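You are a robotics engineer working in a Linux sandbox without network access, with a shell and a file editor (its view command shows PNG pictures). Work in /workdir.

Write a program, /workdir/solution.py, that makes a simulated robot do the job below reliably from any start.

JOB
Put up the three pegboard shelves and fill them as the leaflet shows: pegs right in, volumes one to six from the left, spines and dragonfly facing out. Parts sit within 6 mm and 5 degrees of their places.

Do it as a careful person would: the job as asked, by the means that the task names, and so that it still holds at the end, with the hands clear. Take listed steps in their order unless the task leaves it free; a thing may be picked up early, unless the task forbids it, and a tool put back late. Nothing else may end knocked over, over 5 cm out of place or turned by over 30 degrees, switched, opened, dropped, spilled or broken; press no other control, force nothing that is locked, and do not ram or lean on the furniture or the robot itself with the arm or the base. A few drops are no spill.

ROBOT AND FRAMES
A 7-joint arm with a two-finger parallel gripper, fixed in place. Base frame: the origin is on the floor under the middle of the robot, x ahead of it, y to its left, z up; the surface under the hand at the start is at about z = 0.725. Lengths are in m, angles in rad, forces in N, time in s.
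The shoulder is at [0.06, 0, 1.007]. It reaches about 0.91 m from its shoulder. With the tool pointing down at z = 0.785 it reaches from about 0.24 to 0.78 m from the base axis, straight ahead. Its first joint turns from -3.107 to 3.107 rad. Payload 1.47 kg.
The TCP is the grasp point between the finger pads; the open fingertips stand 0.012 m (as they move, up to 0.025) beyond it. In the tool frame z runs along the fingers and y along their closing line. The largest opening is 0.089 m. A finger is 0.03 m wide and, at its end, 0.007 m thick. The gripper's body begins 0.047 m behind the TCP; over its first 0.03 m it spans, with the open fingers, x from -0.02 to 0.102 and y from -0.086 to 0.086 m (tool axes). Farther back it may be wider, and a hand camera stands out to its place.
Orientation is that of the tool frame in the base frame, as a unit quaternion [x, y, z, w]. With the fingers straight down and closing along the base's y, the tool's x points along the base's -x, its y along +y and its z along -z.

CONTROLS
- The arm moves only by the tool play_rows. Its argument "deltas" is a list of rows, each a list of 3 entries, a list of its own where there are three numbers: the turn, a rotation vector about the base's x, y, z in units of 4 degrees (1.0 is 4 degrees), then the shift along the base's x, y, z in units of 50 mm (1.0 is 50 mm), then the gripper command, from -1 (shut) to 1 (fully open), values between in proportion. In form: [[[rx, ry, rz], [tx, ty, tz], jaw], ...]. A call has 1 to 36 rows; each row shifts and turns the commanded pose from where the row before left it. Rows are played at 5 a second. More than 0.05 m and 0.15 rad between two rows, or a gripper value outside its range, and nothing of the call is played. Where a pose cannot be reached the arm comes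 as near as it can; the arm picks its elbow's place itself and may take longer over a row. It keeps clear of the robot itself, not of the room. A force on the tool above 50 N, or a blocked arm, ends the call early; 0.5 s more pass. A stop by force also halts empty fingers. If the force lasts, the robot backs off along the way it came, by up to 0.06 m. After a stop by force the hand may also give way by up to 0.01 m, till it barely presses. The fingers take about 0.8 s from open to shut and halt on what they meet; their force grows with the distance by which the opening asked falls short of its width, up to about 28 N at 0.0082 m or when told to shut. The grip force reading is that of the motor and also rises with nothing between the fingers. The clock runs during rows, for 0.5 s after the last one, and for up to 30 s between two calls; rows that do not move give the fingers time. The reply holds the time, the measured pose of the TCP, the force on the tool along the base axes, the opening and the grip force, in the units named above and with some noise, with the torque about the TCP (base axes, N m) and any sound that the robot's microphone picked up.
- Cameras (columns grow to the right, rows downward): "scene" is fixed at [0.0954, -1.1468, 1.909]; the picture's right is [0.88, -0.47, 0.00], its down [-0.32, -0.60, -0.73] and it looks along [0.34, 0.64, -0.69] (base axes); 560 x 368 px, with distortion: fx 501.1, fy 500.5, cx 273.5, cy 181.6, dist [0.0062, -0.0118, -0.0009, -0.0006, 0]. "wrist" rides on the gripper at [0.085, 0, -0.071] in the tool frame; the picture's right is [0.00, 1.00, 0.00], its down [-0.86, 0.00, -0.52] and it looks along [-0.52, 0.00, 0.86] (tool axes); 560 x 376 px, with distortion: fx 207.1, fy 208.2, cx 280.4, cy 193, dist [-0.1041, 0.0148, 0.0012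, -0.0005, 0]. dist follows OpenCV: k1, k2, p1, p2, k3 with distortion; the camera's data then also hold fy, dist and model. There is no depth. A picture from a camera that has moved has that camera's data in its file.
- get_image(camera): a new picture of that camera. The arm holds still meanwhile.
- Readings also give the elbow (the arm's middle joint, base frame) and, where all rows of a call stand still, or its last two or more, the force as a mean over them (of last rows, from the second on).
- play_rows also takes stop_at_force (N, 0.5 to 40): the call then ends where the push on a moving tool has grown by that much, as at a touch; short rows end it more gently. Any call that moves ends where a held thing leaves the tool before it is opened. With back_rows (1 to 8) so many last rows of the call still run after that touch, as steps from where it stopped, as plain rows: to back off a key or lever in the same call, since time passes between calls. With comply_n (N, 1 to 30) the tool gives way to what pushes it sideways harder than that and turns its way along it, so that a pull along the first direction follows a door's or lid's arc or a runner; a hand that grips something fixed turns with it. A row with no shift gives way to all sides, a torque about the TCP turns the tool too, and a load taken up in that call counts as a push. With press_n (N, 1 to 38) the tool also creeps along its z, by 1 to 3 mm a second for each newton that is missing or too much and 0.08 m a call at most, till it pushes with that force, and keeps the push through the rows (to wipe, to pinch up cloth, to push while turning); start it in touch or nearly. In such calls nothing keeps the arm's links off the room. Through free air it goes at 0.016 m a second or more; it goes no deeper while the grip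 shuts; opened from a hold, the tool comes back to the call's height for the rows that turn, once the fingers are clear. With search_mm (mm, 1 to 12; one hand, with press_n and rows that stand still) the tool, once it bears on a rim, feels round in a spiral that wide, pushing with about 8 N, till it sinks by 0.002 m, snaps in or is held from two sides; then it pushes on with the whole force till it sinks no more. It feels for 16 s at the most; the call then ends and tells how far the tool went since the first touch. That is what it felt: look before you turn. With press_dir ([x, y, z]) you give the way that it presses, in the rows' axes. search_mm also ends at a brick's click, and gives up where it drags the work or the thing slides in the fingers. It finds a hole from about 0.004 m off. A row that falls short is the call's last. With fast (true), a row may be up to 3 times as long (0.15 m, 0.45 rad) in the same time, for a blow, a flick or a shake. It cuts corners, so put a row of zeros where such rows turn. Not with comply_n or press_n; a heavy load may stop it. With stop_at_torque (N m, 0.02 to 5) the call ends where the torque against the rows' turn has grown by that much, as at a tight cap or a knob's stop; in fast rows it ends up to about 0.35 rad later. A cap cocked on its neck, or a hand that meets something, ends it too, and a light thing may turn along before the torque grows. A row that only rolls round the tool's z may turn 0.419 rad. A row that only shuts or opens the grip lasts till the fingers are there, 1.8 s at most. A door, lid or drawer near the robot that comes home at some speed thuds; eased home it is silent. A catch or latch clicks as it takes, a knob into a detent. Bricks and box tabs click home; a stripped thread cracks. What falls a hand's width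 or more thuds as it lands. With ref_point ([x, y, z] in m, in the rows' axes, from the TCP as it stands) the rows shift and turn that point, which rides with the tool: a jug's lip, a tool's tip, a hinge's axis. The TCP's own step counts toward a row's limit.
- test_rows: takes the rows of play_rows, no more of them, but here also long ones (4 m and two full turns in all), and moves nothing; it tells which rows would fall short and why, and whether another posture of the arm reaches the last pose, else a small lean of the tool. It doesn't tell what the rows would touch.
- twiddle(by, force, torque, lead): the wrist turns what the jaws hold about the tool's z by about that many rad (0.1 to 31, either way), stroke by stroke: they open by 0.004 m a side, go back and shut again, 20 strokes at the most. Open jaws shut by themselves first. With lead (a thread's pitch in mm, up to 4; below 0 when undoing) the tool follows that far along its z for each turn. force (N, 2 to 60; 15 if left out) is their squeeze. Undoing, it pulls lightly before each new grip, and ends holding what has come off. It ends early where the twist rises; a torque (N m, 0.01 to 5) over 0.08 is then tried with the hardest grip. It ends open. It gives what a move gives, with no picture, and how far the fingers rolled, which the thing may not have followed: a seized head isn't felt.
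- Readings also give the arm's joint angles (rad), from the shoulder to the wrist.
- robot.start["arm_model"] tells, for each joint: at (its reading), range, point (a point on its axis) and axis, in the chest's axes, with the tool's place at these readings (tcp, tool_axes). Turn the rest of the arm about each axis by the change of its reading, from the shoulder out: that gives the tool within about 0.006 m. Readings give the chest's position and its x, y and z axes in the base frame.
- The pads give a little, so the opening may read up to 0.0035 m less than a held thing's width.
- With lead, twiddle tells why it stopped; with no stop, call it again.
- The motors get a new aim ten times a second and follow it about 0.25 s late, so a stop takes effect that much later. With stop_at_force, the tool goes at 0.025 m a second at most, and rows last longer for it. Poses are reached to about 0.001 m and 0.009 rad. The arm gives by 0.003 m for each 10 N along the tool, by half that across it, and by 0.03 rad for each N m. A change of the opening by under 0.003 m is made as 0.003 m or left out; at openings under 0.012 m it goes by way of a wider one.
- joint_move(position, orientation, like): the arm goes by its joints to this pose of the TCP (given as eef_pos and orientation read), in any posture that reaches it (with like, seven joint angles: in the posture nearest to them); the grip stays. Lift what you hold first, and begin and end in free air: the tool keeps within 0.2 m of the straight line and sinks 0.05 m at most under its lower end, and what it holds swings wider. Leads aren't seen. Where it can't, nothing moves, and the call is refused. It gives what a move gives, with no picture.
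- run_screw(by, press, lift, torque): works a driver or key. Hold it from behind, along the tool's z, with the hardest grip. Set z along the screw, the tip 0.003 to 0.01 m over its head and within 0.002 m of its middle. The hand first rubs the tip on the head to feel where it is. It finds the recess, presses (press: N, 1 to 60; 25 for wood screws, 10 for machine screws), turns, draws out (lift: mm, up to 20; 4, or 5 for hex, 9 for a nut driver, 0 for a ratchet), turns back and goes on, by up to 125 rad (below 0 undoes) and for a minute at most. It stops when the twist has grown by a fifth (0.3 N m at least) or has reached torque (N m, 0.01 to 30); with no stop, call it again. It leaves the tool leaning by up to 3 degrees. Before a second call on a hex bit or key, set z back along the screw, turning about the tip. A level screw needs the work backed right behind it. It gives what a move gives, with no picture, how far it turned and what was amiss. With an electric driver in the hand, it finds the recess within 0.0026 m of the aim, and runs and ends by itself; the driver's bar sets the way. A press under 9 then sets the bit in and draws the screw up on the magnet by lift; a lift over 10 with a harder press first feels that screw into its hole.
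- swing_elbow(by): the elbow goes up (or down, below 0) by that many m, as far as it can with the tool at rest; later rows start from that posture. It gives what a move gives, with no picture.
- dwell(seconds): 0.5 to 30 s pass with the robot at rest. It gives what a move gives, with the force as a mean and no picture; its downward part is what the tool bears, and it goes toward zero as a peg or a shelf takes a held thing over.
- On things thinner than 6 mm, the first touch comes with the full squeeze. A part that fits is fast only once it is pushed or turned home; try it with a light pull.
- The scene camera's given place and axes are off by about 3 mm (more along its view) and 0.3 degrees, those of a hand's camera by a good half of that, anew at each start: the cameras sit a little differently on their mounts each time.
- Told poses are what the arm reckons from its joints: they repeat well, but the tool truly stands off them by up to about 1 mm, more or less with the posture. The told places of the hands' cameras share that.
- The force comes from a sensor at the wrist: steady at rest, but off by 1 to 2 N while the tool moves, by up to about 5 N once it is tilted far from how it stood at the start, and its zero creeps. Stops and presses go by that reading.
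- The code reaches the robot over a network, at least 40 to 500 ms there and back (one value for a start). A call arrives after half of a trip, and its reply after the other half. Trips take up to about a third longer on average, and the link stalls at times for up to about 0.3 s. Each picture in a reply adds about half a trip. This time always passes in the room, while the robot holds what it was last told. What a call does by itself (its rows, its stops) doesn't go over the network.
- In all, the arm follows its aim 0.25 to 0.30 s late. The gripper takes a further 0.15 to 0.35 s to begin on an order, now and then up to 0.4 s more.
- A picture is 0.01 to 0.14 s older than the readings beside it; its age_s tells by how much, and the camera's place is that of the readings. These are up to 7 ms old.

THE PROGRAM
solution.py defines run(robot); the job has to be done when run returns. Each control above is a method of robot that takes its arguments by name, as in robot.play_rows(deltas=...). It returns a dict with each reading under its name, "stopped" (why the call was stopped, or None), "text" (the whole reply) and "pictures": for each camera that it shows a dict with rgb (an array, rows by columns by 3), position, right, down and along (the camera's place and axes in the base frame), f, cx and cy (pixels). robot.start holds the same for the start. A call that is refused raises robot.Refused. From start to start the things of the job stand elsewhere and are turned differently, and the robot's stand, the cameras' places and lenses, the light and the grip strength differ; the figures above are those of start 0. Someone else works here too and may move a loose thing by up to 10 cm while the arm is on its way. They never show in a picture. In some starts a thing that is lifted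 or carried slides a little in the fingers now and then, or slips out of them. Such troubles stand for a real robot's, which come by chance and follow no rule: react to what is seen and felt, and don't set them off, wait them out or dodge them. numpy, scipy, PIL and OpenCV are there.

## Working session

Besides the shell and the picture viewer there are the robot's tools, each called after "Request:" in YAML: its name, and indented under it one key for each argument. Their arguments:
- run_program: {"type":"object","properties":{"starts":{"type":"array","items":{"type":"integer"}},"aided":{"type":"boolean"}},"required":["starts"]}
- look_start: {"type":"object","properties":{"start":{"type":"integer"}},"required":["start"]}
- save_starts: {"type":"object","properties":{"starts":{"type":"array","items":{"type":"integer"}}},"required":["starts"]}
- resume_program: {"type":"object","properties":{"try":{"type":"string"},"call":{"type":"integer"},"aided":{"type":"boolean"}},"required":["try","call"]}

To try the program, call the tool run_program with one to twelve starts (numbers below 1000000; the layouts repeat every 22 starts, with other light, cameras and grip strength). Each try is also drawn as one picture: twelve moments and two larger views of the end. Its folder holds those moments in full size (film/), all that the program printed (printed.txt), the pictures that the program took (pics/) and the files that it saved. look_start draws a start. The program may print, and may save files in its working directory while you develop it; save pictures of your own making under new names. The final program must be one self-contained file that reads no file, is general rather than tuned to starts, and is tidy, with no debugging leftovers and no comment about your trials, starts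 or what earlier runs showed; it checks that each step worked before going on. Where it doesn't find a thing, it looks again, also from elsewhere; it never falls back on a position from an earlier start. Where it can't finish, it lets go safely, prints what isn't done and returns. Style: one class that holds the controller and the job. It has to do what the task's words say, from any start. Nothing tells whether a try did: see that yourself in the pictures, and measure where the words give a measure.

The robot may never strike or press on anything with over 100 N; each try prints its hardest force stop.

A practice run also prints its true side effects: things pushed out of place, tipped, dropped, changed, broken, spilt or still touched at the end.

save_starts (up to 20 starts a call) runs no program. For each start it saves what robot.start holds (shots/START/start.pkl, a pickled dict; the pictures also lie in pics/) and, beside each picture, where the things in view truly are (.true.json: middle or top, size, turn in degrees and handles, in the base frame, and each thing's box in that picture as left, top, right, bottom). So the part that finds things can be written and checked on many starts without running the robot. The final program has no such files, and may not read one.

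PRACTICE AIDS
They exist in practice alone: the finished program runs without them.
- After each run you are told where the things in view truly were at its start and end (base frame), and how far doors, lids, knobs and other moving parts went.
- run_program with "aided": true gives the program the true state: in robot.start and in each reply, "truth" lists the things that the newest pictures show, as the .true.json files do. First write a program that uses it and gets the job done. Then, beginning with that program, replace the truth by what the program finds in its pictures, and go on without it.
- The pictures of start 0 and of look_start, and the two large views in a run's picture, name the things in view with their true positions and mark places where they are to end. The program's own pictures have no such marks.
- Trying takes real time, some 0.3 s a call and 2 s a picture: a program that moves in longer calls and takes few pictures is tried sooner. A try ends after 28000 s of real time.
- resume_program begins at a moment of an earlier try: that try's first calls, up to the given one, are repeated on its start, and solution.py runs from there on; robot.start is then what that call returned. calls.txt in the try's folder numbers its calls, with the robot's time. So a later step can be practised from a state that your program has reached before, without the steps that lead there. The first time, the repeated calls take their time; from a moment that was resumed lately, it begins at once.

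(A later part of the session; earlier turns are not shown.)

```bash
cd /workdir; python3 - <<'E'
import json,pickle
for s in list(range(24))+[44,45]:
    T={}
    for cam in ('scene','wrist'):
        j=json.load(open(f'/workdir/shots/{s}/pics/000_{cam}.true.json'))
        for t in j['things']:
            T[(t['name'],tuple(t['centre']))]=t
        if s==1: print([k for k in j])
    print('---',s)
    pegs=sorted([(t['centre'][1],t['centre'][0],t['yaw']) for t in T.values() if 'peg'==t['name'][-3:]])
    print('  pegs',pegs)
    print('  ','; '.join(f"{t['name'].replace(' pocket volume','').replace(' walnut','')} {t['centre'][0]},{t['centre'][1]} {t['yaw']:.0f}" for k,t in sorted(T.items()) if t['name'][-3:]!='peg'))
E
```

```text
--- 0
  pegs [(-0.142, 0.55, -90.0), (-0.088, 0.55, -90.0), (-0.038, 0.55, -90.0), (0.012, 0.55, -90.0), (0.062, 0.55, -90.0), (0.108, 0.55, -90.0)]
   blue 0.635,0.259 -91; brown 0.625,0.412 -99; cream 0.568,0.312 -102; green 0.75,0.36 -71; long board 0.66,-0.33 -90; red 0.597,0.164 -87; short board 0.54,-0.295 0; short board 0.54,-0.225 0; small black bookend 0.467,0.432 -43; teal 0.545,0.208 -88
['time_s', 'things']
['time_s', 'things']
--- 1
  pegs [(-0.142, 0.55, -90.0), (-0.088, 0.55, -90.0), (-0.038, 0.55, -90.0), (0.012, 0.55, -90.0), (0.062, 0.55, -90.0), (0.108, 0.55, -90.0)]
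   blue 0.74,0.334 -98; brown 0.547,0.349 -87; cream 0.736,0.232 -117; green 0.543,0.435 -130; long board 0.66,-0.33 -90; red 0.695,0.04 -61; short board 0.54,-0.295 0; short board 0.54,-0.225 0; small black bookend 0.352,0.373 -82; teal 0.628,0.265 -98
--- 2
  pegs [(-0.092, 0.55, -90.0), (-0.038, 0.55, -90.0), (0.012, 0.55, -90.0), (0.062, 0.55, -90.0), (0.112, 0.55, -90.0), (0.158, 0.55, -90.0)]
   blue 0.694,0.321 -86; brown 0.718,0.397 -110; cream 0.578,0.336 -90; green 0.65,0.499 -111; long board 0.66,-0.28 -90; red 0.616,0.208 -99; short board 0.54,-0.245 0; short board 0.54,-0.175 0; small black bookend 0.495,0.269 100; teal 0.616,0.263 -103
--- 3
  pegs [(-0.242, 0.55, -90.0), (-0.188, 0.55, -90.0), (-0.138, 0.55, -90.0), (-0.088, 0.55, -90.0), (-0.038, 0.55, -90.0), (0.008, 0.55, -90.0)]
   blue 0.614,0.153 -93; brown 0.611,0.273 -85; cream 0.552,0.206 -75; green 0.642,0.322 -94; long board 0.66,-0.43 -90; red 0.739,0.106 -53; short board 0.54,-0.395 0; short board 0.54,-0.325 0; small black bookend 0.432,0.233 -110; teal 0.585,0.061 -72
--- 4
  pegs [(-0.092, 0.55, -90.0), (-0.038, 0.55, -90.0), (0.012, 0.55, -90.0), (0.062, 0.55, -90.0), (0.112, 0.55, -90.0), (0.158, 0.55, -90.0)]
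   blue 0.636,0.318 -88; brown 0.729,0.452 -85; cream 0.63,0.372 -92; green 0.511,0.408 -104; long board 0.66,-0.28 -90; red 0.664,0.211 -91; short board 0.54,-0.245 0; short board 0.54,-0.175 0; small black bookend 0.491,0.286 -159; teal 0.587,0.261 -89
--- 5
  pegs [(-0.192, 0.55, -90.0), (-0.138, 0.55, -90.0), (-0.088, 0.55, -90.0), (-0.038, 0.55, -90.0), (0.012, 0.55, -90.0), (0.058, 0.55, -90.0)]
   blue 0.717,0.213 -109; brown 0.675,0.349 -126; cream 0.595,0.252 -108; green 0.516,0.333 -103; long board 0.66,-0.38 -90; red 0.691,0.116 -91; short board 0.54,-0.345 0; short board 0.54,-0.275 0; small black bookend 0.505,0.211 94; teal 0.527,0.141 -91
--- 6
  pegs [(-0.192, 0.55, -90.0), (-0.138, 0.55, -90.0), (-0.088, 0.55, -90.0), (-0.038, 0.55, -90.0), (0.012, 0.55, -90.0), (0.058, 0.55, -90.0)]
   blue 0.625,0.219 -92; brown 0.602,0.295 -77; cream 0.73,0.216 -120; green 0.698,0.403 -79; long board 0.66,-0.38 -90; red 0.622,0.116 -85; short board 0.54,-0.345 0; short board 0.54,-0.275 0; small black bookend 0.361,0.209 38; teal 0.617,0.17 -84
--- 7
  pegs [(-0.092, 0.55, -90.0), (-0.038, 0.55, -90.0), (0.012, 0.55, -90.0), (0.062, 0.55, -90.0), (0.112, 0.55, -90.0), (0.158, 0.55, -90.0)]
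   blue 0.746,0.316 -111; brown 0.609,0.447 -107; cream 0.628,0.337 -110; green 0.743,0.449 -107; long board 0.66,-0.28 -90; red 0.637,0.205 -79; short board 0.54,-0.245 0; short board 0.54,-0.175 0; small black bookend 0.511,0.262 40; teal 0.614,0.274 -87
--- 8
  pegs [(-0.192, 0.55, -90.0), (-0.138, 0.55, -90.0), (-0.088, 0.55, -90.0), (-0.038, 0.55, -90.0), (0.012, 0.55, -90.0), (0.058, 0.55, -90.0)]
   blue 0.521,0.117 -82; brown 0.601,0.319 -89; cream 0.693,0.254 -120; green 0.734,0.393 -64; long board 0.66,-0.38 -90; red 0.638,0.113 -90; short board 0.54,-0.345 0; short board 0.54,-0.275 0; small black bookend 0.391,0.37 102; teal 0.658,0.177 -64
--- 9
  pegs [(-0.092, 0.55, -90.0), (-0.038, 0.55, -90.0), (0.012, 0.55, -90.0), (0.062, 0.55, -90.0), (0.112, 0.55, -90.0), (0.158, 0.55, -90.0)]
   blue 0.618,0.322 -93; brown 0.621,0.408 -63; cream 0.516,0.242 -124; green 0.49,0.424 -94; long board 0.66,-0.28 -90; red 0.662,0.218 -98; short board 0.54,-0.245 0; short board 0.54,-0.175 0; small black bookend 0.758,0.324 -77; teal 0.625,0.268 -95
--- 10
  pegs [(-0.192, 0.55, -90.0), (-0.138, 0.55, -90.0), (-0.088, 0.55, -90.0), (-0.038, 0.55, -90.0), (0.012, 0.55, -90.0), (0.058, 0.55, -90.0)]
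   blue 0.549,0.2 -89; brown 0.647,0.291 -97; cream 0.665,0.216 -83; green 0.755,0.313 -105; long board 0.66,-0.38 -90; red 0.753,0.152 -73; short board 0.54,-0.345 0; short board 0.54,-0.275 0; small black bookend 0.33,0.329 144; teal 0.551,0.142 -107
--- 11
  pegs [(-0.192, 0.55, -90.0), (-0.138, 0.55, -90.0), (-0.088, 0.55, -90.0), (-0.038, 0.55, -90.0), (0.012, 0.55, -90.0), (0.058, 0.55, -90.0)]
   blue 0.664,0.217 -93; brown 0.764,0.26 -90; cream 0.524,0.252 -101; green 0.733,0.399 -75; long board 0.66,-0.38 -90; red 0.649,0.113 -93; short board 0.54,-0.345 0; short board 0.54,-0.275 0; small black bookend 0.512,0.401 78; teal 0.632,0.16 -95
--- 12
  pegs [(-0.192, 0.55, -90.0), (-0.138, 0.55, -90.0), (-0.088, 0.55, -90.0), (-0.038, 0.55, -90.0), (0.012, 0.55, -90.0), (0.058, 0.55, -90.0)]
   blue 0.504,0.175 -65; brown 0.522,0.315 -89; cream 0.687,0.264 -86; green 0.623,0.365 -95; long board 0.66,-0.38 -90; red 0.56,0.106 -96; short board 0.54,-0.345 0; short board 0.54,-0.275 0; small black bookend 0.789,0.248 -15; teal 0.717,0.119 -87
--- 13
  pegs [(-0.092, 0.55, -90.0), (-0.038, 0.55, -90.0), (0.012, 0.55, -90.0), (0.062, 0.55, -90.0), (0.112, 0.55, -90.0), (0.158, 0.55, -90.0)]
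   blue 0.611,0.303 -91; brown 0.76,0.453 -97; cream 0.609,0.36 -105; green 0.592,0.469 -95; long board 0.66,-0.28 -90; red 0.661,0.22 -95; short board 0.54,-0.245 0; short board 0.54,-0.175 0; small black bookend 0.526,0.258 -172; teal 0.624,0.262 -90
--- 14
  pegs [(-0.142, 0.55, -90.0), (-0.088, 0.55, -90.0), (-0.038, 0.55, -90.0), (0.012, 0.55, -90.0), (0.062, 0.55, -90.0), (0.108, 0.55, -90.0)]
   blue 0.544,0.265 -97; brown 0.733,0.376 -124; cream 0.581,0.312 -95; green 0.59,0.424 -93; long board 0.66,-0.33 -90; red 0.647,0.17 -88; short board 0.54,-0.295 0; short board 0.54,-0.225 0; small black bookend 0.437,0.359 40; teal 0.623,0.222 -91
--- 15
  pegs [(-0.192, 0.55, -90.0), (-0.138, 0.55, -90.0), (-0.088, 0.55, -90.0), (-0.038, 0.55, -90.0), (0.012, 0.55, -90.0), (0.058, 0.55, -90.0)]
   blue 0.544,0.203 -85; brown 0.607,0.344 -72; cream 0.733,0.267 -107; green 0.72,0.396 -114; long board 0.66,-0.38 -90; red 0.646,0.123 -92; short board 0.54,-0.345 0; short board 0.54,-0.275 0; small black bookend 0.383,0.243 98; teal 0.701,0.209 -81
--- 16
  pegs [(-0.192, 0.55, -90.0), (-0.138, 0.55, -90.0), (-0.088, 0.55, -90.0), (-0.038, 0.55, -90.0), (0.012, 0.55, -90.0), (0.058, 0.55, -90.0)]
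   blue 0.632,0.204 -87; brown 0.717,0.267 -102; cream 0.586,0.252 -89; green 0.511,0.37 -56; long board 0.66,-0.38 -90; red 0.707,-0.018 -59; short board 0.54,-0.345 0; short board 0.54,-0.275 0; small black bookend 0.844,0.334 55; teal 0.608,0.151 -95
--- 17
  pegs [(-0.242, 0.55, -90.0), (-0.188, 0.55, -90.0), (-0.138, 0.55, -90.0), (-0.088, 0.55, -90.0), (-0.038, 0.55, -90.0), (0.008, 0.55, -90.0)]
   blue 0.701,0.16 -96; brown 0.702,0.298 -95; cream 0.661,0.216 -83; green 0.587,0.345 -112; long board 0.66,-0.43 -90; red 0.649,0.069 -89; short board 0.54,-0.395 0; short board 0.54,-0.325 0; small black bookend 0.496,0.184 -169; teal 0.643,0.114 -87
--- 18
  pegs [(-0.192, 0.55, -90.0), (-0.138, 0.55, -90.0), (-0.088, 0.55, -90.0), (-0.038, 0.55, -90.0), (0.012, 0.55, -90.0), (0.058, 0.55, -90.0)]
   blue 0.629,0.218 -92; brown 0.698,0.283 -100; cream 0.558,0.275 -97; green 0.674,0.379 -99; long board 0.66,-0.38 -90; red 0.626,0.103 -94; short board 0.54,-0.345 0; short board 0.54,-0.275 0; small black bookend 0.384,0.207 83; teal 0.611,0.15 -91
--- 19
  pegs [(-0.142, 0.55, -90.0), (-0.088, 0.55, -90.0), (-0.038, 0.55, -90.0), (0.012, 0.55, -90.0), (0.062, 0.55, -90.0), (0.108, 0.55, -90.0)]
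   blue 0.653,0.267 -86; brown 0.72,0.382 -100; cream 0.547,0.303 -57; green 0.608,0.432 -62; long board 0.66,-0.33 -90; red 0.745,0.165 -106; short board 0.54,-0.295 0; short board 0.54,-0.225 0; small black bookend 0.747,0.255 16; teal 0.63,0.213 -99
--- 20
  pegs [(-0.242, 0.55, -90.0), (-0.188, 0.55, -90.0), (-0.138, 0.55, -90.0), (-0.088, 0.55, -90.0), (-0.038, 0.55, -90.0), (0.008, 0.55, -90.0)]
   blue 0.6,0.173 -93; brown 0.695,0.28 -94; cream 0.603,0.224 -97; green 0.591,0.352 -77; long board 0.66,-0.43 -90; red 0.74,0.082 -110; short board 0.54,-0.395 0; short board 0.54,-0.325 0; small black bookend 0.525,0.28 -79; teal 0.621,0.089 -87
--- 21
  pegs [(-0.142, 0.55, -90.0), (-0.088, 0.55, -90.0), (-0.038, 0.55, -90.0), (0.012, 0.55, -90.0), (0.062, 0.55, -90.0), (0.108, 0.55, -90.0)]
   blue 0.612,0.255 -83; brown 0.588,0.403 -117; cream 0.666,0.317 -89; green 0.74,0.417 -58; long board 0.66,-0.33 -90; red 0.638,0.166 -97; short board 0.54,-0.295 0; short board 0.54,-0.225 0; small black bookend 0.732,0.237 43; teal 0.624,0.212 -90
--- 22
  pegs [(-0.142, 0.55, -90.0), (-0.088, 0.55, -90.0), (-0.038, 0.55, -90.0), (0.012, 0.55, -90.0), (0.062, 0.55, -90.0), (0.108, 0.55, -90.0)]
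   blue 0.635,0.259 -91; brown 0.625,0.412 -99; cream 0.568,0.312 -102; green 0.75,0.36 -71; long board 0.66,-0.33 -90; red 0.597,0.164 -87; short board 0.54,-0.295 0; short board 0.54,-0.225 0; small black bookend 0.467,0.432 -43; teal 0.545,0.208 -88
--- 23
  pegs [(-0.142, 0.55, -90.0), (-0.088, 0.55, -90.0), (-0.038, 0.55, -90.0), (0.012, 0.55, -90.0), (0.062, 0.55, -90.0), (0.108, 0.55, -90.0)]
   blue 0.74,0.334 -98; brown 0.547,0.349 -87; cream 0.736,0.232 -117; green 0.543,0.435 -130; long board 0.66,-0.33 -90; red 0.695,0.04 -61; short board 0.54,-0.295 0; short board 0.54,-0.225 0; small black bookend 0.352,0.373 -82; teal 0.628,0.265 -98
--- 44
  pegs [(-0.142, 0.55, -90.0), (-0.088, 0.55, -90.0), (-0.038, 0.55, -90.0), (0.012, 0.55, -90.0), (0.062, 0.55, -90.0), (0.108, 0.55, -90.0)]
   blue 0.635,0.259 -91; brown 0.625,0.412 -99; cream 0.568,0.312 -102; green 0.75,0.36 -71; long board 0.66,-0.33 -90; red 0.597,0.164 -87; short board 0.54,-0.295 0; short board 0.54,-0.225 0; small black bookend 0.467,0.432 -43; teal 0.545,0.208 -88
--- 45
  pegs [(-0.142, 0.55, -90.0), (-0.088, 0.55, -90.0), (-0.038, 0.55, -90.0), (0.012, 0.55, -90.0), (0.062, 0.55, -90.0), (0.108, 0.55, -90.0)]
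   blue 0.74,0.334 -98; brown 0.547,0.349 -87; cream 0.737,0.232 -117; green 0.544,0.434 -130; long board 0.66,-0.33 -90; red 0.695,0.039 -61; short board 0.54,-0.295 0; short board 0.54,-0.225 0; small black bookend 0.353,0.373 -82; teal 0.628,0.265 -98
```

View /workdir/tmp/s1.png

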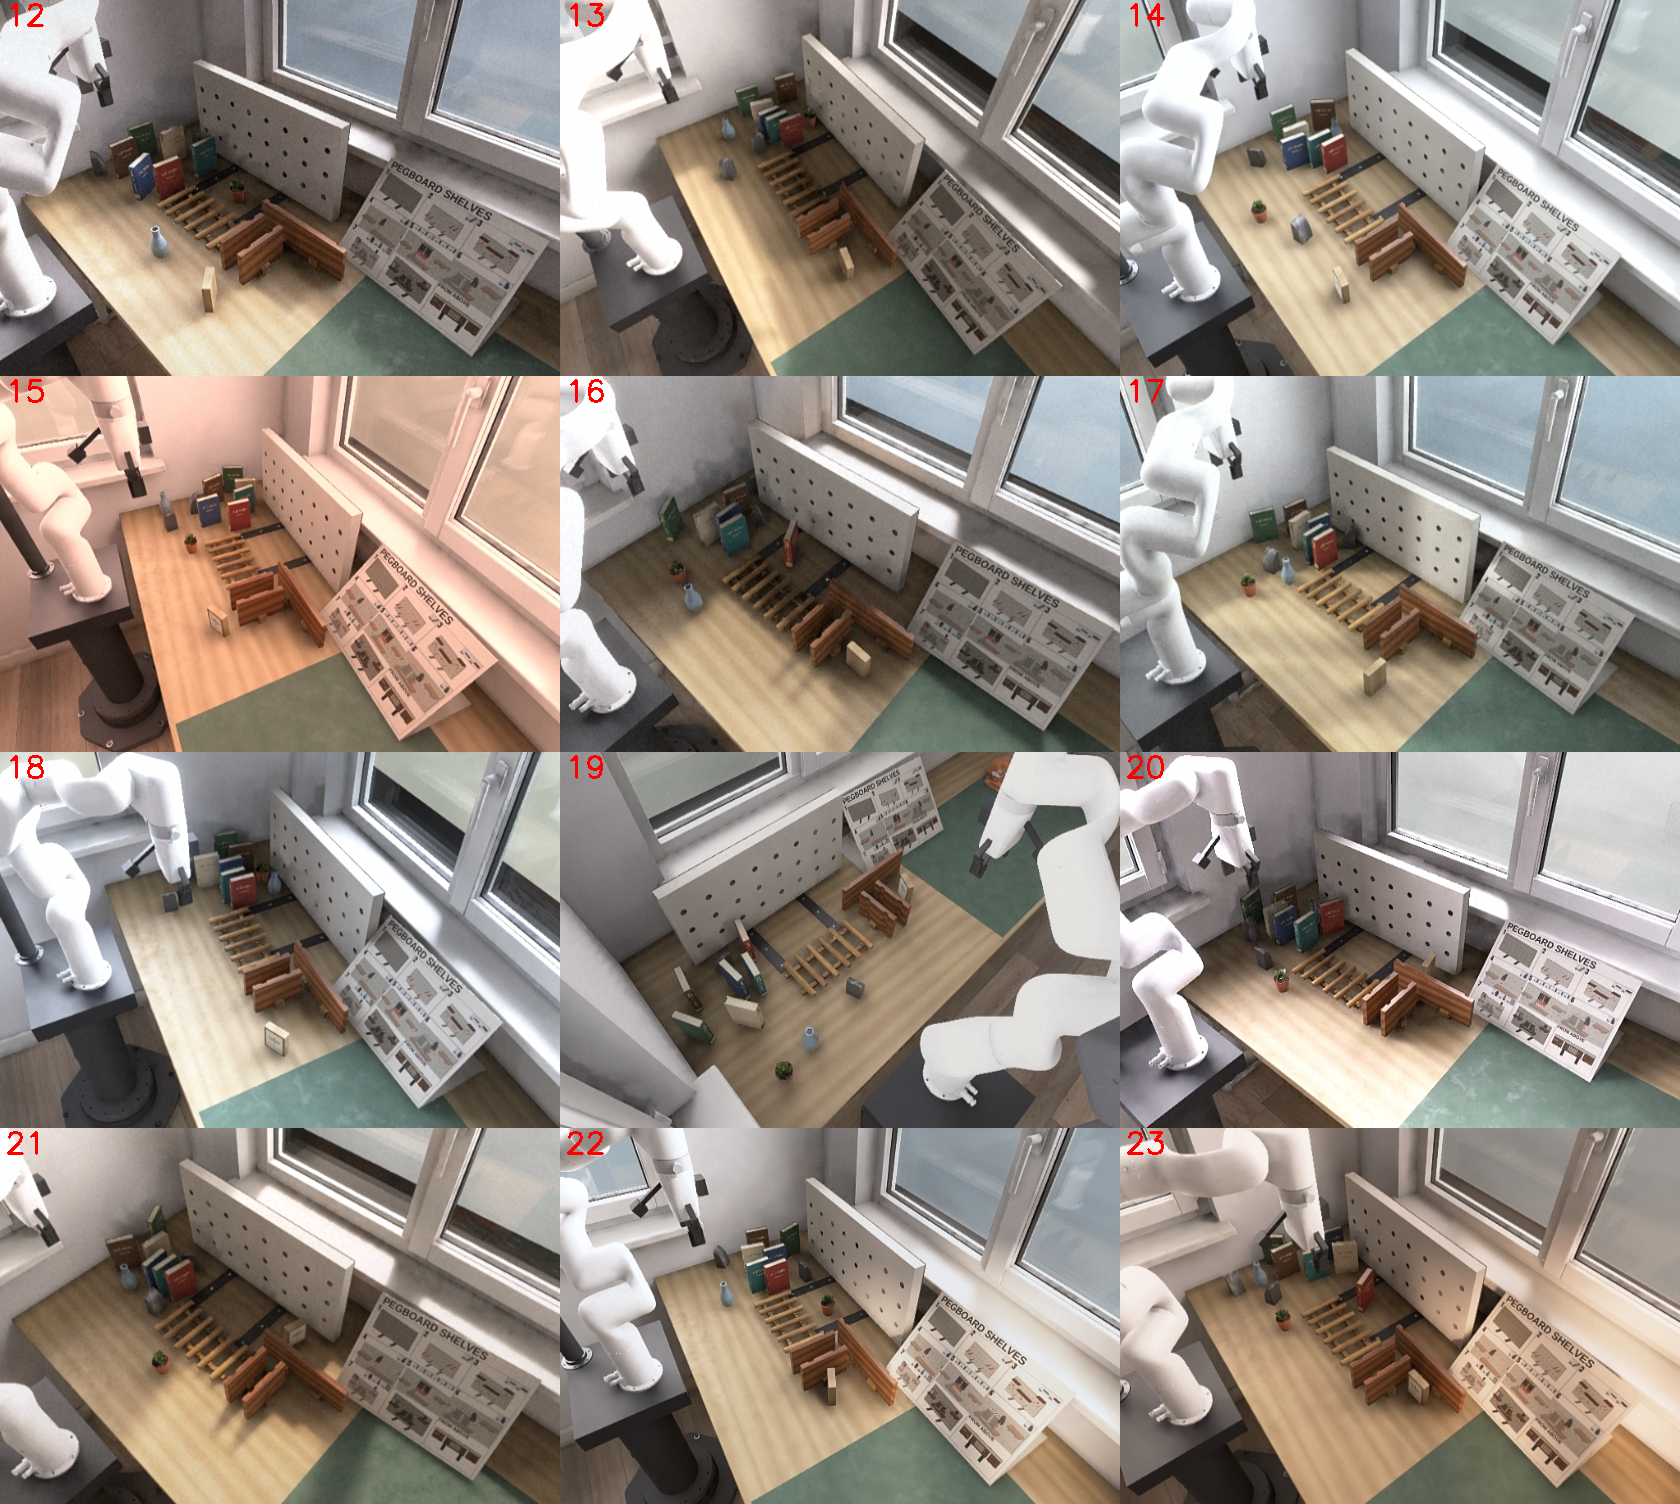

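View /workdir/tmp/w0.png

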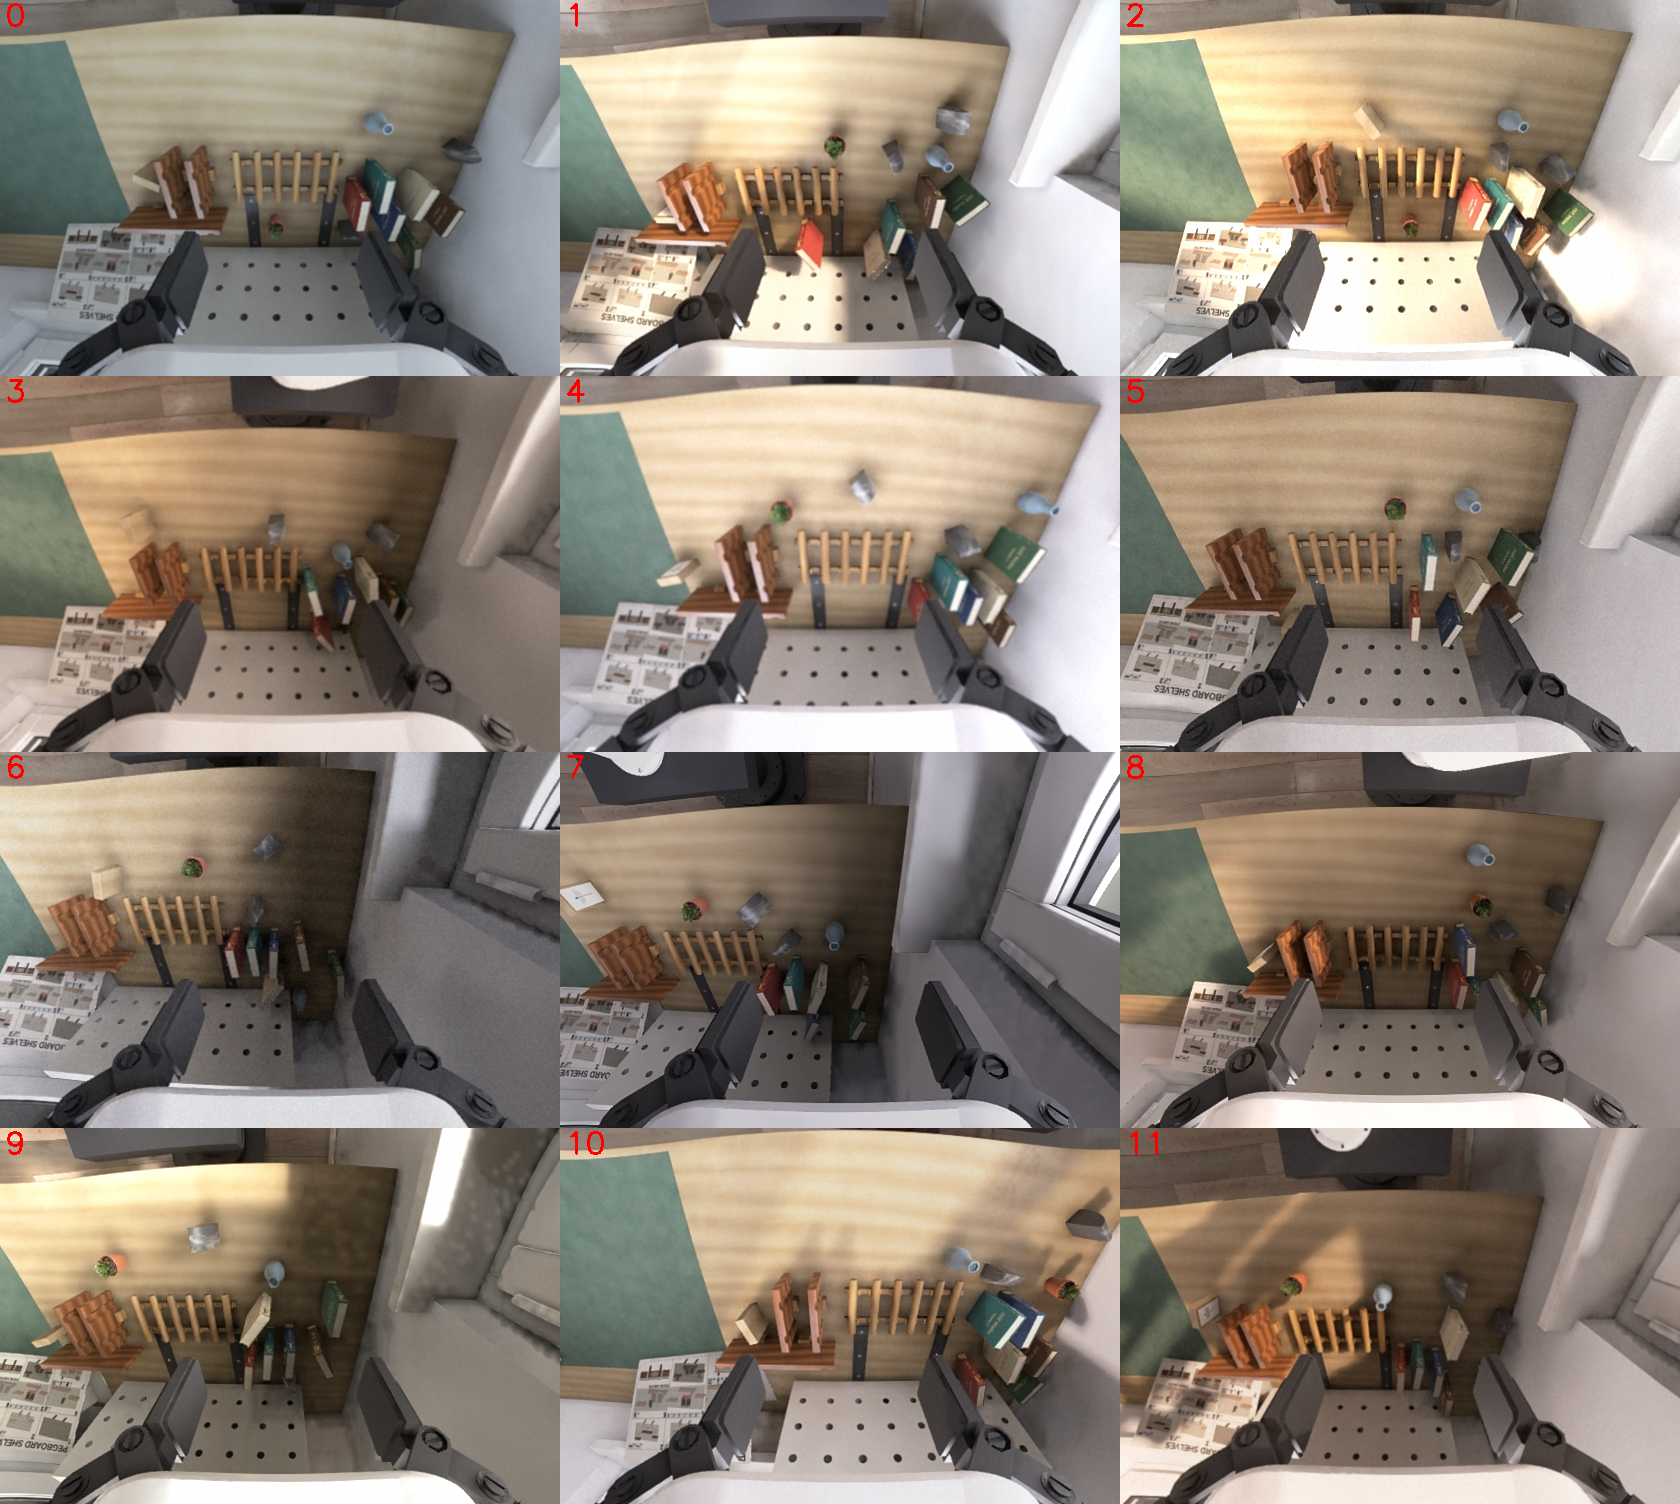

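View /workdir/runs/003_start1/pics/000_scene.png

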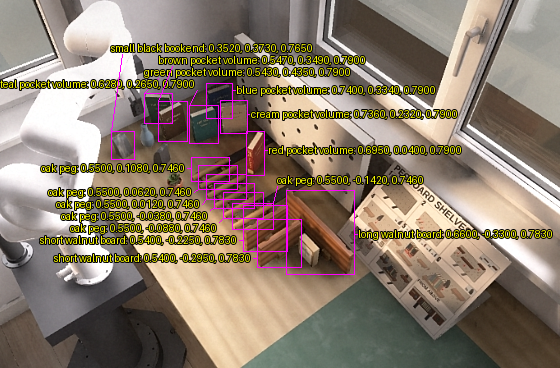

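```bash
cd /workdir; python3 - <<'E'
import pickle,numpy as np
d=pickle.load(open('shots/0/start.pkl','rb'))
def ray(p,u,v):
    import cv2
    K=np.array([[p['f'],0,p['cx']],[0,p['fy'],p['cy']],[0,0,1]])
    x,y=cv2.undistortPoints(np.array([[[u,v]]],float),K,np.array(p['dist']))[0,0]
    r=p['right']*x+p['down']*y+p['along']
    return r/np.linalg.norm(r)
p=d['pictures']['scene']
def onz(u,v,z):
    r=ray(p,u/3,v/3); return p['position']+r*(z-p['position'][2])/r[2]
print('leaflet bottom',onz(997,732,.725),onz(1280,1057,.725))
print('pegboard bottom',onz(770,345,.725),onz(1045,650,.725))
def onx(u,v,x):
    r=ray(p,u/3,v/3); return p['position']+r*(x-p['position'][0])/r[0]
x=onz(1045,650,.725)[0]
for u,v in [(765,125),(1085,425),(782,202),(783,260),(785,315),(1050,468),(1043,530),(1034,587),(814,235)]: print(onx(u,v,x))
def ony(u,v,y):
    r=ray(p,u/3,v/3); return p['position']+r*(y-p['position'][1])/r[1]
print(ony(1172,492,onz(997,732,.725)[1]),ony(1522,797,onz(1280,1057,.725)[1]))
print('table corner',onz(287,410,.725), onz(770,275,.725))
E
ls -R runs | head -30
```

```text
leaflet bottom [ 0.71587834 -0.36802716  0.725     ] [ 0.73265178 -0.77825696  0.725     ]
pegboard bottom [0.81375452 0.3366742  0.725     ] [ 0.82302962 -0.29717105  0.725     ]
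[0.82302962 0.35231423 1.03530218]
[ 0.82302962 -0.30549043  1.03860257]
[0.82302962 0.31072867 0.95207255]
[0.82302962 0.31121258 0.8690372 ]
[0.82302962 0.30863435 0.78721173]
[ 0.82302962 -0.26413179  0.95559932]
[ 0.82302962 -0.26652501  0.87492429]
[ 0.82302962 -0.26473837  0.79170528]
[0.82302962 0.22734868 0.95090217]
[ 0.88673723 -0.36802716  0.97826375] [ 0.90393808 -0.77825696  0.97659127]
table corner [0.21075364 0.50012917 0.725     ] [0.88981832 0.48727869 0.725     ]
runs:
003_start1

runs/003_start1:
pics

runs/003_start1/pics:
000_scene.json
000_scene.png
000_wrist.json
000_wrist.png
```

```bash
cd /workdir; cat > lib_explore.py <<'E'
import numpy as np, pickle, json
from scipy.spatial.transform import Rotation as Rot
DOWN=np.array([[-1,0,0],[0,1,0],[0,0,-1.]])
CAM=np.array([0.085,0,-0.071])
def R(tilt=0,yaw=0,roll=0):
    return Rot.from_euler('z',yaw,degrees=True).as_matrix()@Rot.from_euler('y',-tilt,degrees=True).as_matrix()@DOWN@Rot.from_euler('z',roll,degrees=True).as_matrix()
class X:
    def __init__(s,robot):
        s.r=robot; s.last=robot.start; s.jaw=1.0; s.n=0
        s.p=np.array(robot.start['eef_pos']); s.R=Rot.from_quat(robot.start['orientation']).as_matrix()
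    def sync(s):
        s.p=np.array(s.last['eef_pos']); s.R=Rot.from_quat(s.last['orientation']).as_matrix()
    def rows(s,p,Rm,step=0.04,ang=0.12):
        d=np.array(p)-s.p; rv=Rot.from_matrix(Rm@s.R.T).as_rotvec()
        n=max(1,int(np.ceil(max(np.linalg.norm(d)/step,np.linalg.norm(rv)/ang))))
        return [[list(map(float,np.degrees(rv)/n/4)),list(map(float,d/n/0.05)),s.jaw]]*n
    def go(s,p,Rm=None,step=0.04,ang=0.12,show=False,**kw):
        s.sync()
        Rm=s.R if Rm is None else Rm
        rows=s.rows(p,Rm,step,ang)
        for i in range(0,len(rows),36):
            s.last=s.r.play_rows(deltas=rows[i:i+36],**kw)
            if s.last['stopped']: print('STOP',s.last['stopped']); break
        s.sync()
        if show: print(s.last['text'])
        print('go',np.round(p,3),'->',np.round(s.p,4),'rot err',np.round(np.degrees(Rot.from_matrix(Rm@s.R.T).magnitude()),2),s.last['joint angles'],s.last['wrist_force'],s.last['time_s'])
    def grip(s,j):
        s.jaw=j; s.last=s.r.play_rows(deltas=[[[0,0,0],[0,0,0],j]]); print('grip',j,s.last['gripper_width'],s.last['gripper_force'],s.last['time_s'])
    def pic(s,cam='wrist'):
        return s.r.get_image(camera=cam)
E
cat lib_explore.py > solution.py; cat >> solution.py <<'E'
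def run(robot):
    x=X(robot)
    print(json.dumps(robot.start.get('truth'))[:3000])
    print([k for k in robot.start])
    n=np.array([-0.83,0,0.557]); up=np.array([0.557,0,0.83])
    x.go([0.5,-0.3,1.15],R(15,-10),show=True)
    print(x.last.keys(), x.last['pictures'].keys())
    first=True
    for (y,h,yaw,dist) in [(-0.5,0.14,-10,0.28),(-0.39,0.21,0,0.17),(-0.5,0.21,-8,0.17),(-0.63,0.21,-30,0.19),(-0.63,0.13,-30,0.19),(-0.5,0.13,-8,0.17),(-0.42,0.13,-8,0.19),(-0.43,0.07,-14,0.21),(-0.52,0.06,-10,0.17),(-0.64,0.06,-25,0.17)]:
        tgt=np.array([0.722,y,0.725])+up*h
        Rm=R(22 if h>0.1 else 10,yaw)
        al=Rm@np.array([-0.52,0,0.86])
        cam=tgt-al*dist
        p=cam-Rm@CAM
        x.sync()
        t=robot.test_rows(deltas=x.rows(p,Rm))
        if first: print(t); first=False
        else: print(t['text'])
        x.go(p,Rm)
        r=x.pic()
    print(r['text'], r.keys())
    x.go([0.5,-0.3,1.15],R(15,-10))
E
```

```text
(no output)
```

Request:
run_program:
  starts: [13]
  aided: true

```text
start 13: the program ran to its end; ended at 19 s after 32 calls; force stops 0; side effects: none; picture: runs/004_start13/film.png
truly, at the start (base frame, m): oak peg middle [0.55, 0.158, 0.746], turned -90.0 degrees; oak peg middle [0.55, 0.112, 0.746], turned -90.0 degrees; short walnut board middle [0.54, -0.175, 0.783], turned 0.0 degrees; oak peg middle [0.55, 0.062, 0.746], turned -90.0 degrees; oak peg middle [0.55, 0.012, 0.746], turned -90.0 degrees; long walnut board middle [0.66, -0.28, 0.783], turned -90.0 degrees; oak peg middle [0.55, -0.038, 0.746], turned -90.0 degrees; oak peg middle [0.55, -0.092, 0.746], turned -90.0 degrees; short walnut board middle [0.54, -0.245, 0.783], turned 0.0 degrees; blue pocket volume middle [0.611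, 0.303, 0.79], turned -91.0 degrees; green pocket volume middle [0.592, 0.469, 0.79], turned -95.0 degrees; red pocket volume middle [0.661, 0.22, 0.79], turned -95.0 degrees; cream pocket volume middle [0.609, 0.36, 0.79], turned -105.0 degrees; teal pocket volume middle [0.624, 0.262, 0.79], turned -90.0 degrees; brown pocket volume middle [0.76, 0.453, 0.79], turned -97.0 degrees; small black bookend middle [0.526, 0.258, 0.765], turned -172.0 degrees
truly, at the end (base frame, m): oak peg middle [0.55, 0.158, 0.746], turned -90.0 degrees; oak peg middle [0.55, 0.112, 0.746], turned -90.0 degrees; short walnut board middle [0.54, -0.175, 0.783], turned 0.0 degrees; oak peg middle [0.55, 0.062, 0.746], turned -90.0 degrees; oak peg middle [0.55, 0.012, 0.746], turned -90.0 degrees; long walnut board middle [0.66, -0.28, 0.783], turned -90.0 degrees; oak peg middle [0.55, -0.038, 0.746], turned -90.0 degrees; oak peg middle [0.55, -0.092, 0.746], turned -90.0 degrees; short walnut board middle [0.54, -0.245, 0.783], turned 0.0 degrees; blue pocket volume middle [0.611, 0.303, 0.79], turned -91.0 degrees; green pocket volume middle [0.592, 0.469, 0.79], turned -95.0 degrees; red pocket volume middle [0.661, 0.22, 0.79], turned -95.0 degrees; teal pocket volume middle [0.624, 0.262, 0.79], turned -90.0 degrees; brown pocket volume middle [0.76, 0.453, 0.79], turned -97.0 degrees; small black bookend middle [0.526, 0.258, 0.765], turned -172.0 degrees; small black bookend middle [0.372, 0.198, 0.765], turned -131.0 degrees
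r); short by 0.035 m and 0.035 rad; no clear posture reaches the last pose from here)
go [ 0.798 -0.606  0.98 ] -> [ 0.5972 -0.3916  1.0595] rot err 19.61 [1.772, -1.374, -1.061, 1.223, -1.578, 1.78, -3.058] [0.0, 0.2, 0.0] 9.3
would fall short: row 1, 2, 3, 4, 5, 6, 7, 8 (row 1: joint 7 at its end (1 is at the shoulder); short by 0.033 m and 0.035 rad; no clear posture reaches the last pose from here)
go [ 0.753 -0.606  0.913] -> [ 0.5986 -0.3964  1.0564] rot err 19.19 [1.763, -1.34, -1.119, 1.206, -1.531, 1.74, -3.061] [0.0, 0.2, 0.3] 10.6
would fall short: row 1, 2, 3, 4, 5, 6, 7 (row 1: joint 7 at its end (1 is at the shoulder); short by 0.032 m and 0.017 rad; no clear posture reaches the last pose from here)
go [ 0.763 -0.496  0.901] -> [ 0.5999 -0.3984  1.0542] rot err 4.65 [1.765, -1.342, -1.122, 1.203, -1.536, 1.735, -3.056] [-0.1, 0.0, 0.3] 11.9
would fall short: row 1, 2, 3, 4, 5, 6 (row 1: joint 7 at its end (1 is at the shoulder); short by 0.027 m and 0.017 rad; no clear posture reaches the last pose from here; it does with the tool turned by [-0.07, -0.524, 0.0] rad about the base axes)
go [ 0.747 -0.413  0.913] -> [ 0.6041 -0.3994  1.0488] rot err 4.57 [1.773, -1.347, -1.133, 1.196, -1.541, 1.724, -3.06] [-0.1, 0.0, 0.3] 13.2
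would fall short: row 1, 2, 3, 4, 5 (row 1: joint 7 at its end (1 is at the shoulder); short by 0.029 m and 0.017 rad; no clear posture reaches the last pose from here; it does with the tool turned by [-0.122, -0.506, 0.0] rad about the base axes)
go [ 0.719 -0.42   0.887] -> [ 0.6102 -0.4014  1.0382] rot err 8.83 [1.792, -1.354, -1.152, 1.173, -1.548, 1.714, -3.058] [0.2, 0.3, 0.3] 14.6
would fall short: row 1, 2, 3, 4, 5, 6, 7 (row 1: joint 7 at its end (1 is at the shoulder); short by 0.035 m and 0.017 rad; no clear posture reaches the last pose from here)
go [ 0.739 -0.517  0.848] -> [ 0.6108 -0.4022  1.0375] rot err 8.87 [1.803, -1.374, -1.126, 1.171, -1.58, 1.731, -3.06] [0.1, 0.1, 0.3] 15.9
would fall short: row 1, 2, 3, 4, 5, 6, 7, 8, 9 (row 1: joint 7 at its end (1 is at the shoulder); short by 0.035 m and 0.035 rad; no clear posture reaches the last pose from here)
go [ 0.741 -0.633  0.848] -> [ 0.6113 -0.4035  1.0366] rot err 15.61 [1.803, -1.374, -1.129, 1.166, -1.58, 1.728, -3.063] [-0.1, 0.2, 0.2] 17.2
taken dict_keys(['stopped', 'text', 'taken', 'truth', 'pictures'])
go [ 0.5  -0.3   1.15] -> [ 0.4991 -0.2986  1.1502] rot err 0.32 [1.585, -1.236, -0.887, 1.473, -1.312, 1.998, -2.848] [-0.2, 0.2, 0.0] 19.1
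```

```bash
cd /workdir; ls runs/004_start13 runs/004_start13/pics; cut -c1-1500 runs/004_start13/printed.txt | head -40; cat runs/004_start13/calls.txt | head
```

```text
runs/004_start13:
calls.txt
film
film.png
pics
printed.txt
solution.py

runs/004_start13/pics:
000_scene.json
000_scene.png
000_wrist.json
000_wrist.png
005_wrist.json
005_wrist.png
008_wrist.json
008_wrist.png
011_wrist.json
011_wrist.png
014_wrist.json
014_wrist.png
018_wrist.json
018_wrist.png
021_wrist.json
021_wrist.png
024_wrist.json
024_wrist.png
027_wrist.json
027_wrist.png
031_wrist.json
031_wrist.png
034_wrist.json
034_wrist.png
[{"name": "oak peg", "centre": [0.55, 0.158, 0.746], "size": [0.019, 0.019, 0.147], "yaw": -90.0, "tilt": 90, "foot_top_z": [0.735, 0.757]}, {"name": "oak peg", "centre": [0.55, 0.112, 0.746], "size": [0.019, 0.019, 0.147], "yaw": -90.0, "tilt": 90, "foot_top_z": [0.735, 0.757]}, {"name": "short walnut board", "centre": [0.54, -0.175, 0.783], "size": [0.15, 0.105, 0.016], "yaw": 0.0, "tilt": 90, "foot_top_z": [0.731, 0.836]}, {"name": "oak peg", "centre": [0.55, 0.062, 0.746], "size": [0.019, 0.019, 0.147], "yaw": -90.0, "tilt": 90, "foot_top_z": [0.735, 0.757]}, {"name": "oak peg", "centre": [0.55, 0.012, 0.746], "size": [0.019, 0.019, 0.147], "yaw": -90.0, "tilt": 90, "foot_top_z": [0.735, 0.757]}, {"name": "long walnut board", "centre": [0.66, -0.28, 0.783], "size": [0.29, 0.105, 0.016], "yaw": -90.0, "tilt": 90, "foot_top_z": [0.731, 0.836]}, {"name": "oak peg", "centre": [0.55, -0.038, 0.746], "size": [0.019, 0.019, 0.147], "yaw": -90.0, "tilt": 90, "foot_top_z": [0.735, 0.757]}, {"name": "oak peg", "centre": [0.55, -0.092, 0.746], "size": [0.019, 0.019, 0.147], "yaw": -90.0, "tilt": 90, "foot_top_z": [0.735, 0.757]}, {"name": "short walnut board", "centre": [0.54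, -0.245, 0.783], "size": [0.15, 0.105, 0.016], "yaw": 0.0, "tilt": 90, "foot_top_z": [0.731, 0.836]}, {"name": "blue pocket volume", "centre": [0.611, 0.303, 0.79], "size": [0.022, 0.09, 0.13], "yaw": -91.0, "tilt": 0, "foot_top_z": [0.725, 0.855]}, {"name": "green pocket volume", "centre": [0.592, 0.469, 0.79]
['stopped', 'text', 'time_s', 'eef_pos', 'orientation', 'wrist_force', 'moment', 'gripper_width', 'gripper_force', 'joint angles', 'elbow', 'chest position', 'chest axes', 'truth', 'pictures', 'arm_model']
time_s: 3.2
eef_pos: [0.5003, -0.3003, 1.1499]
orientation: [0.086, 0.988, -0.011, 0.128]
wrist_force: [0.5, 0.8, 0.1]
moment: [-0.08, 0.04, -0.01]
gripper_width: 0.0887
gripper_force: 0.1
joint angles: [1.293, -0.78, -1.257, 1.513, -0.787, 1.574, -3.06]
elbow: [0.0551, -0.201, 1.2269]
joints allow a turn about the tool's z of: [6.283, 0.0]
chest position: [-0.0001, 0.0004, 1.0071]
chest axes: [[1.0, 0.0, 0.0], [0.0, 1.0, -0.0001], [0.0, 0.0001, 1.0]]
go [ 0.5  -0.3   1.15] -> [ 0.5003 -0.3003  1.1499] rot err 0.24 [1.293, -0.78, -1.257, 1.513, -0.787, 1.574, -3.06] [0.5, 0.8, 0.1] 3.2
dict_keys(['stopped', 'text', 'time_s', 'eef_pos', 'orientation', 'wrist_force', 'moment', 'gripper_width', 'gripper_force', 'joint angles', 'elbow', "joints allow a turn about the tool's z of", 'chest position', 'chest axes', 'truth', 'pictures']) dict_keys([])
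{'stopped': None, 'text': 'would fall short: row 5, 6, 7, 8 (row 5: joint 7 at its end (1 is at the shoulder); short by 0.038 m and 0.017 rad; no clear posture reaches the last pose from here; it does with the tool turned by [-0.209, -0.157, -0.07] rad about the base axes)', 'would fall short': 'row 5, 6, 7, 8 (row 5: joint 7 at its end (1 is at the shoulder); short by 0.038 m and 0.017 rad; no clear posture reaches the last pose from here; it does with the tool turned by [-0.209, -0.157, -0.07] rad about the base axes)', 'truth': [{'name': 'oak peg', 'centre': [0.55, 0.158, 0.746], 'size': [0.019, 0.019, 0.147], 'yaw': -90.0, 'tilt': 90, 'foot_top_z': [0.735, 0.757]}, {'name': 'oak peg', 'centre': [0.55, 0.112, 0.746], 'size': [0.019, 0.019, 0.147], 'yaw': -90.0, 'tilt': 90, 'foot_top_z': [0.735, 0.757]}, {'name': 'short walnut board', 'centre': [0.54, -0.175, 0.783], 'size': [0.15, 0.105, 0.016], 'yaw': 0.0, 'tilt': 90, 'foot_top_z': [0.731, 0.836]}, {'name': 'oak peg', 'centre': [0.55, 0.062, 0.746], 'size': [0.019, 0.019, 0.147], 'yaw': -90.0, 'tilt': 90, 'foot_top_z': [0.735, 0.757]}, {'name': 'oak peg', 'centre': [0.55, 0.012, 0.746], 'size': [0.019, 0.019, 0.147], 'yaw': -90.0, 'tilt': 90, 'foot_top_z': [0.735, 0.757]}, {'name': 'long walnut board', 'centre': [0.66, -0.28, 0.783], 'size': [0.29, 0.105, 0.016], 'yaw': -90.0, 'tilt': 90, 'foot_top_z': [0.731, 0.836]}, {'name': 'oak peg', 'centre': [0.55, -0.038, 0.746], 'size': [0.019, 0.019, 0.147], 'yaw': -90.0, 'tilt'
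go [ 0.682 -0.479  0.976] -> [ 0.5914 -0.3904  1.0623] rot err 3.3 [1.765, -1.372, -1.052, 1.227, -1.569, 1.798, -3.063] [0.0, 0.2, 0.1] 5.4
would fall short: row 1, 2, 3, 4, 5, 6 (row 1: joint 7 at its end (1 is at the shoulder); short by 0.037 m and 0.035 rad; no clear posture reaches the last pose from here)
go [ 0.808 -0.39   0.968] -> [ 0.5936 -0.3898  1.0615] rot err 10.61 [1.772, -1.37, -1.056, 1.223, -1.571, 1.794, -3.063] [0.0, -0.1, 0.1] 6.7
would fall short: row 1, 2, 3, 4, 5, 6, 7 (row 1: joint 7 at its end (1 is at the shoulder); short by 0.035 m and 0.017 rad; no clear posture reaches the last pose from here)
go [ 0.808 -0.496  0.968] -> [ 0.5944 -0.3903  1.0603] rot err 3.9 [1.773, -1.372, -1.058, 1.22, -1.571, 1.792, -3.065] [0.0, 0.1, 0.1] 8.0
would fall short: row 1, 2, 3, 4, 5, 6, 7, 8 (row 1: joint 7 at its end (1 is at the shoulder); short by 0.035 m and 0.035 rad; no clear posture reaches the last pose from here)
go [ 0.798 -0.606  0.98 ] -> [ 0.5972 -0.3916  1.0595] rot err 19.61 [1.772, -1.374, -1.061, 1.223, -1.578, 1.78, -3.058] [0.0, 0.2, 0.0] 9.3
would fall short: row 1, 2, 3, 4, 5, 6, 7, 8 (row 1: joint 7 at its end (1 is at the shoulder); short by 0.033 m and 0.035 rad; no clear posture reaches the last pose from here)
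go [ 0.753 -0.606  0.913] -> [ 0.5986 -0.3964  1.0564] rot err 19.19 [1.763, -1.34, -1.119, 1.206, -1.531, 1.74, -3.061] [0.0, 0.2, 0.3] 10.6
would fall short: row 1, 2, 3, 4, 5, 6, 7 (row 1: joint 7 at its end (1 is at the shoulder); short by 0.032 m and 0.017 rad; no clear posture reaches the last pose from here)
go [ 0.763 -0.496  0.901] -> [ 0.5999 -0.3984  1.0542] rot err 4.65 [1.765, -1.342, -1.122, 1.203, -1.536, 1.735, -3.056] [-0.1, 0.0, 0.3] 11.9
would fall short: row 1, 2, 3, 4, 5, 6 (row 1: joint 7 at its end (1 is at the shoulder); short by 0.027 m and 0.017 rad; no clear posture reaches the last pose from here; it does with the tool turned by [-0.07, -0.524, 0.0] rad about the base axes)
go [ 0.747 -0.413  0.913] -> [ 0.6041 -0.3994  1.0488] rot err 4.57 [1.773, -1.347, -1.133, 1.196, -1.541, 1.724, -3.06] [-0.1, 0.0, 0.3] 13.2
would fall short: row 1, 2, 3, 4, 5 (row 1: joint 7 at its end (1 is at the shoulder); short by 0.029 m and 0.017 rad; no clear posture reaches the last pose from here; it does with the tool turned by [-0.122, -0.506, 0.0] rad about the base axes)
go [ 0.719 -0.42   0.887] -> [ 0.6102 -0.4014  1.0382] rot err 8.83 [1.792, -1.354, -1.152, 1.173, -1.548, 1.714, -3.058] [0.2, 0.3, 0.3] 14.6
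would fall short: row 1, 2, 3, 4, 5, 6, 7 (row 1: joint 7 at its end (1 is at the shoulder); short by 0.035 m and 0.017 rad; no clear posture reaches the last pose from here)
go [ 0.739 -0.517  0.848] -> [ 0.6108 -0.4022  1.0375] rot err 8.87 [1.803, -1.374, -1.126, 1.171, -1.58, 1.731, -3.06] [0.1, 0.1, 0.3] 15.9
would fall short: row 1, 2, 3, 4, 5, 6, 7, 8, 9 (row 1: joint 7 at its end (1 is at the shoulder); short by 0.035 m and 0.035 rad; no clear posture reaches the last pose from here)
go [ 0.741 -0.633  0.848] -> [ 0.6113 -0.4035  1.0366] rot err 15.61 [1.803, -1.374, -1.129, 1.166, -1.58, 1.728, -3.063] [-0.1, 0.2, 0.2] 17.2
taken dict_keys(['stopped', 'text', 'taken', 'truth', 'pictures'])
go [ 0.5  -0.3   1.15] -> [ 0.4991 -0.2986  1.1502] rot err 0.32 [1.585, -1.236, -0.887, 1.473, -1.312, 1.998, -2.848] [-0.2, 0.2, 0.0] 19.1
1 3.2 s play_rows
2 3.4 s test_rows
3 5.4 s play_rows
4 5.5 s get_image
5 5.8 s test_rows
6 6.7 s play_rows
7 6.8 s get_image
8 7.1 s test_rows
9 8.0 s play_rows
10 8.2 s get_image
```

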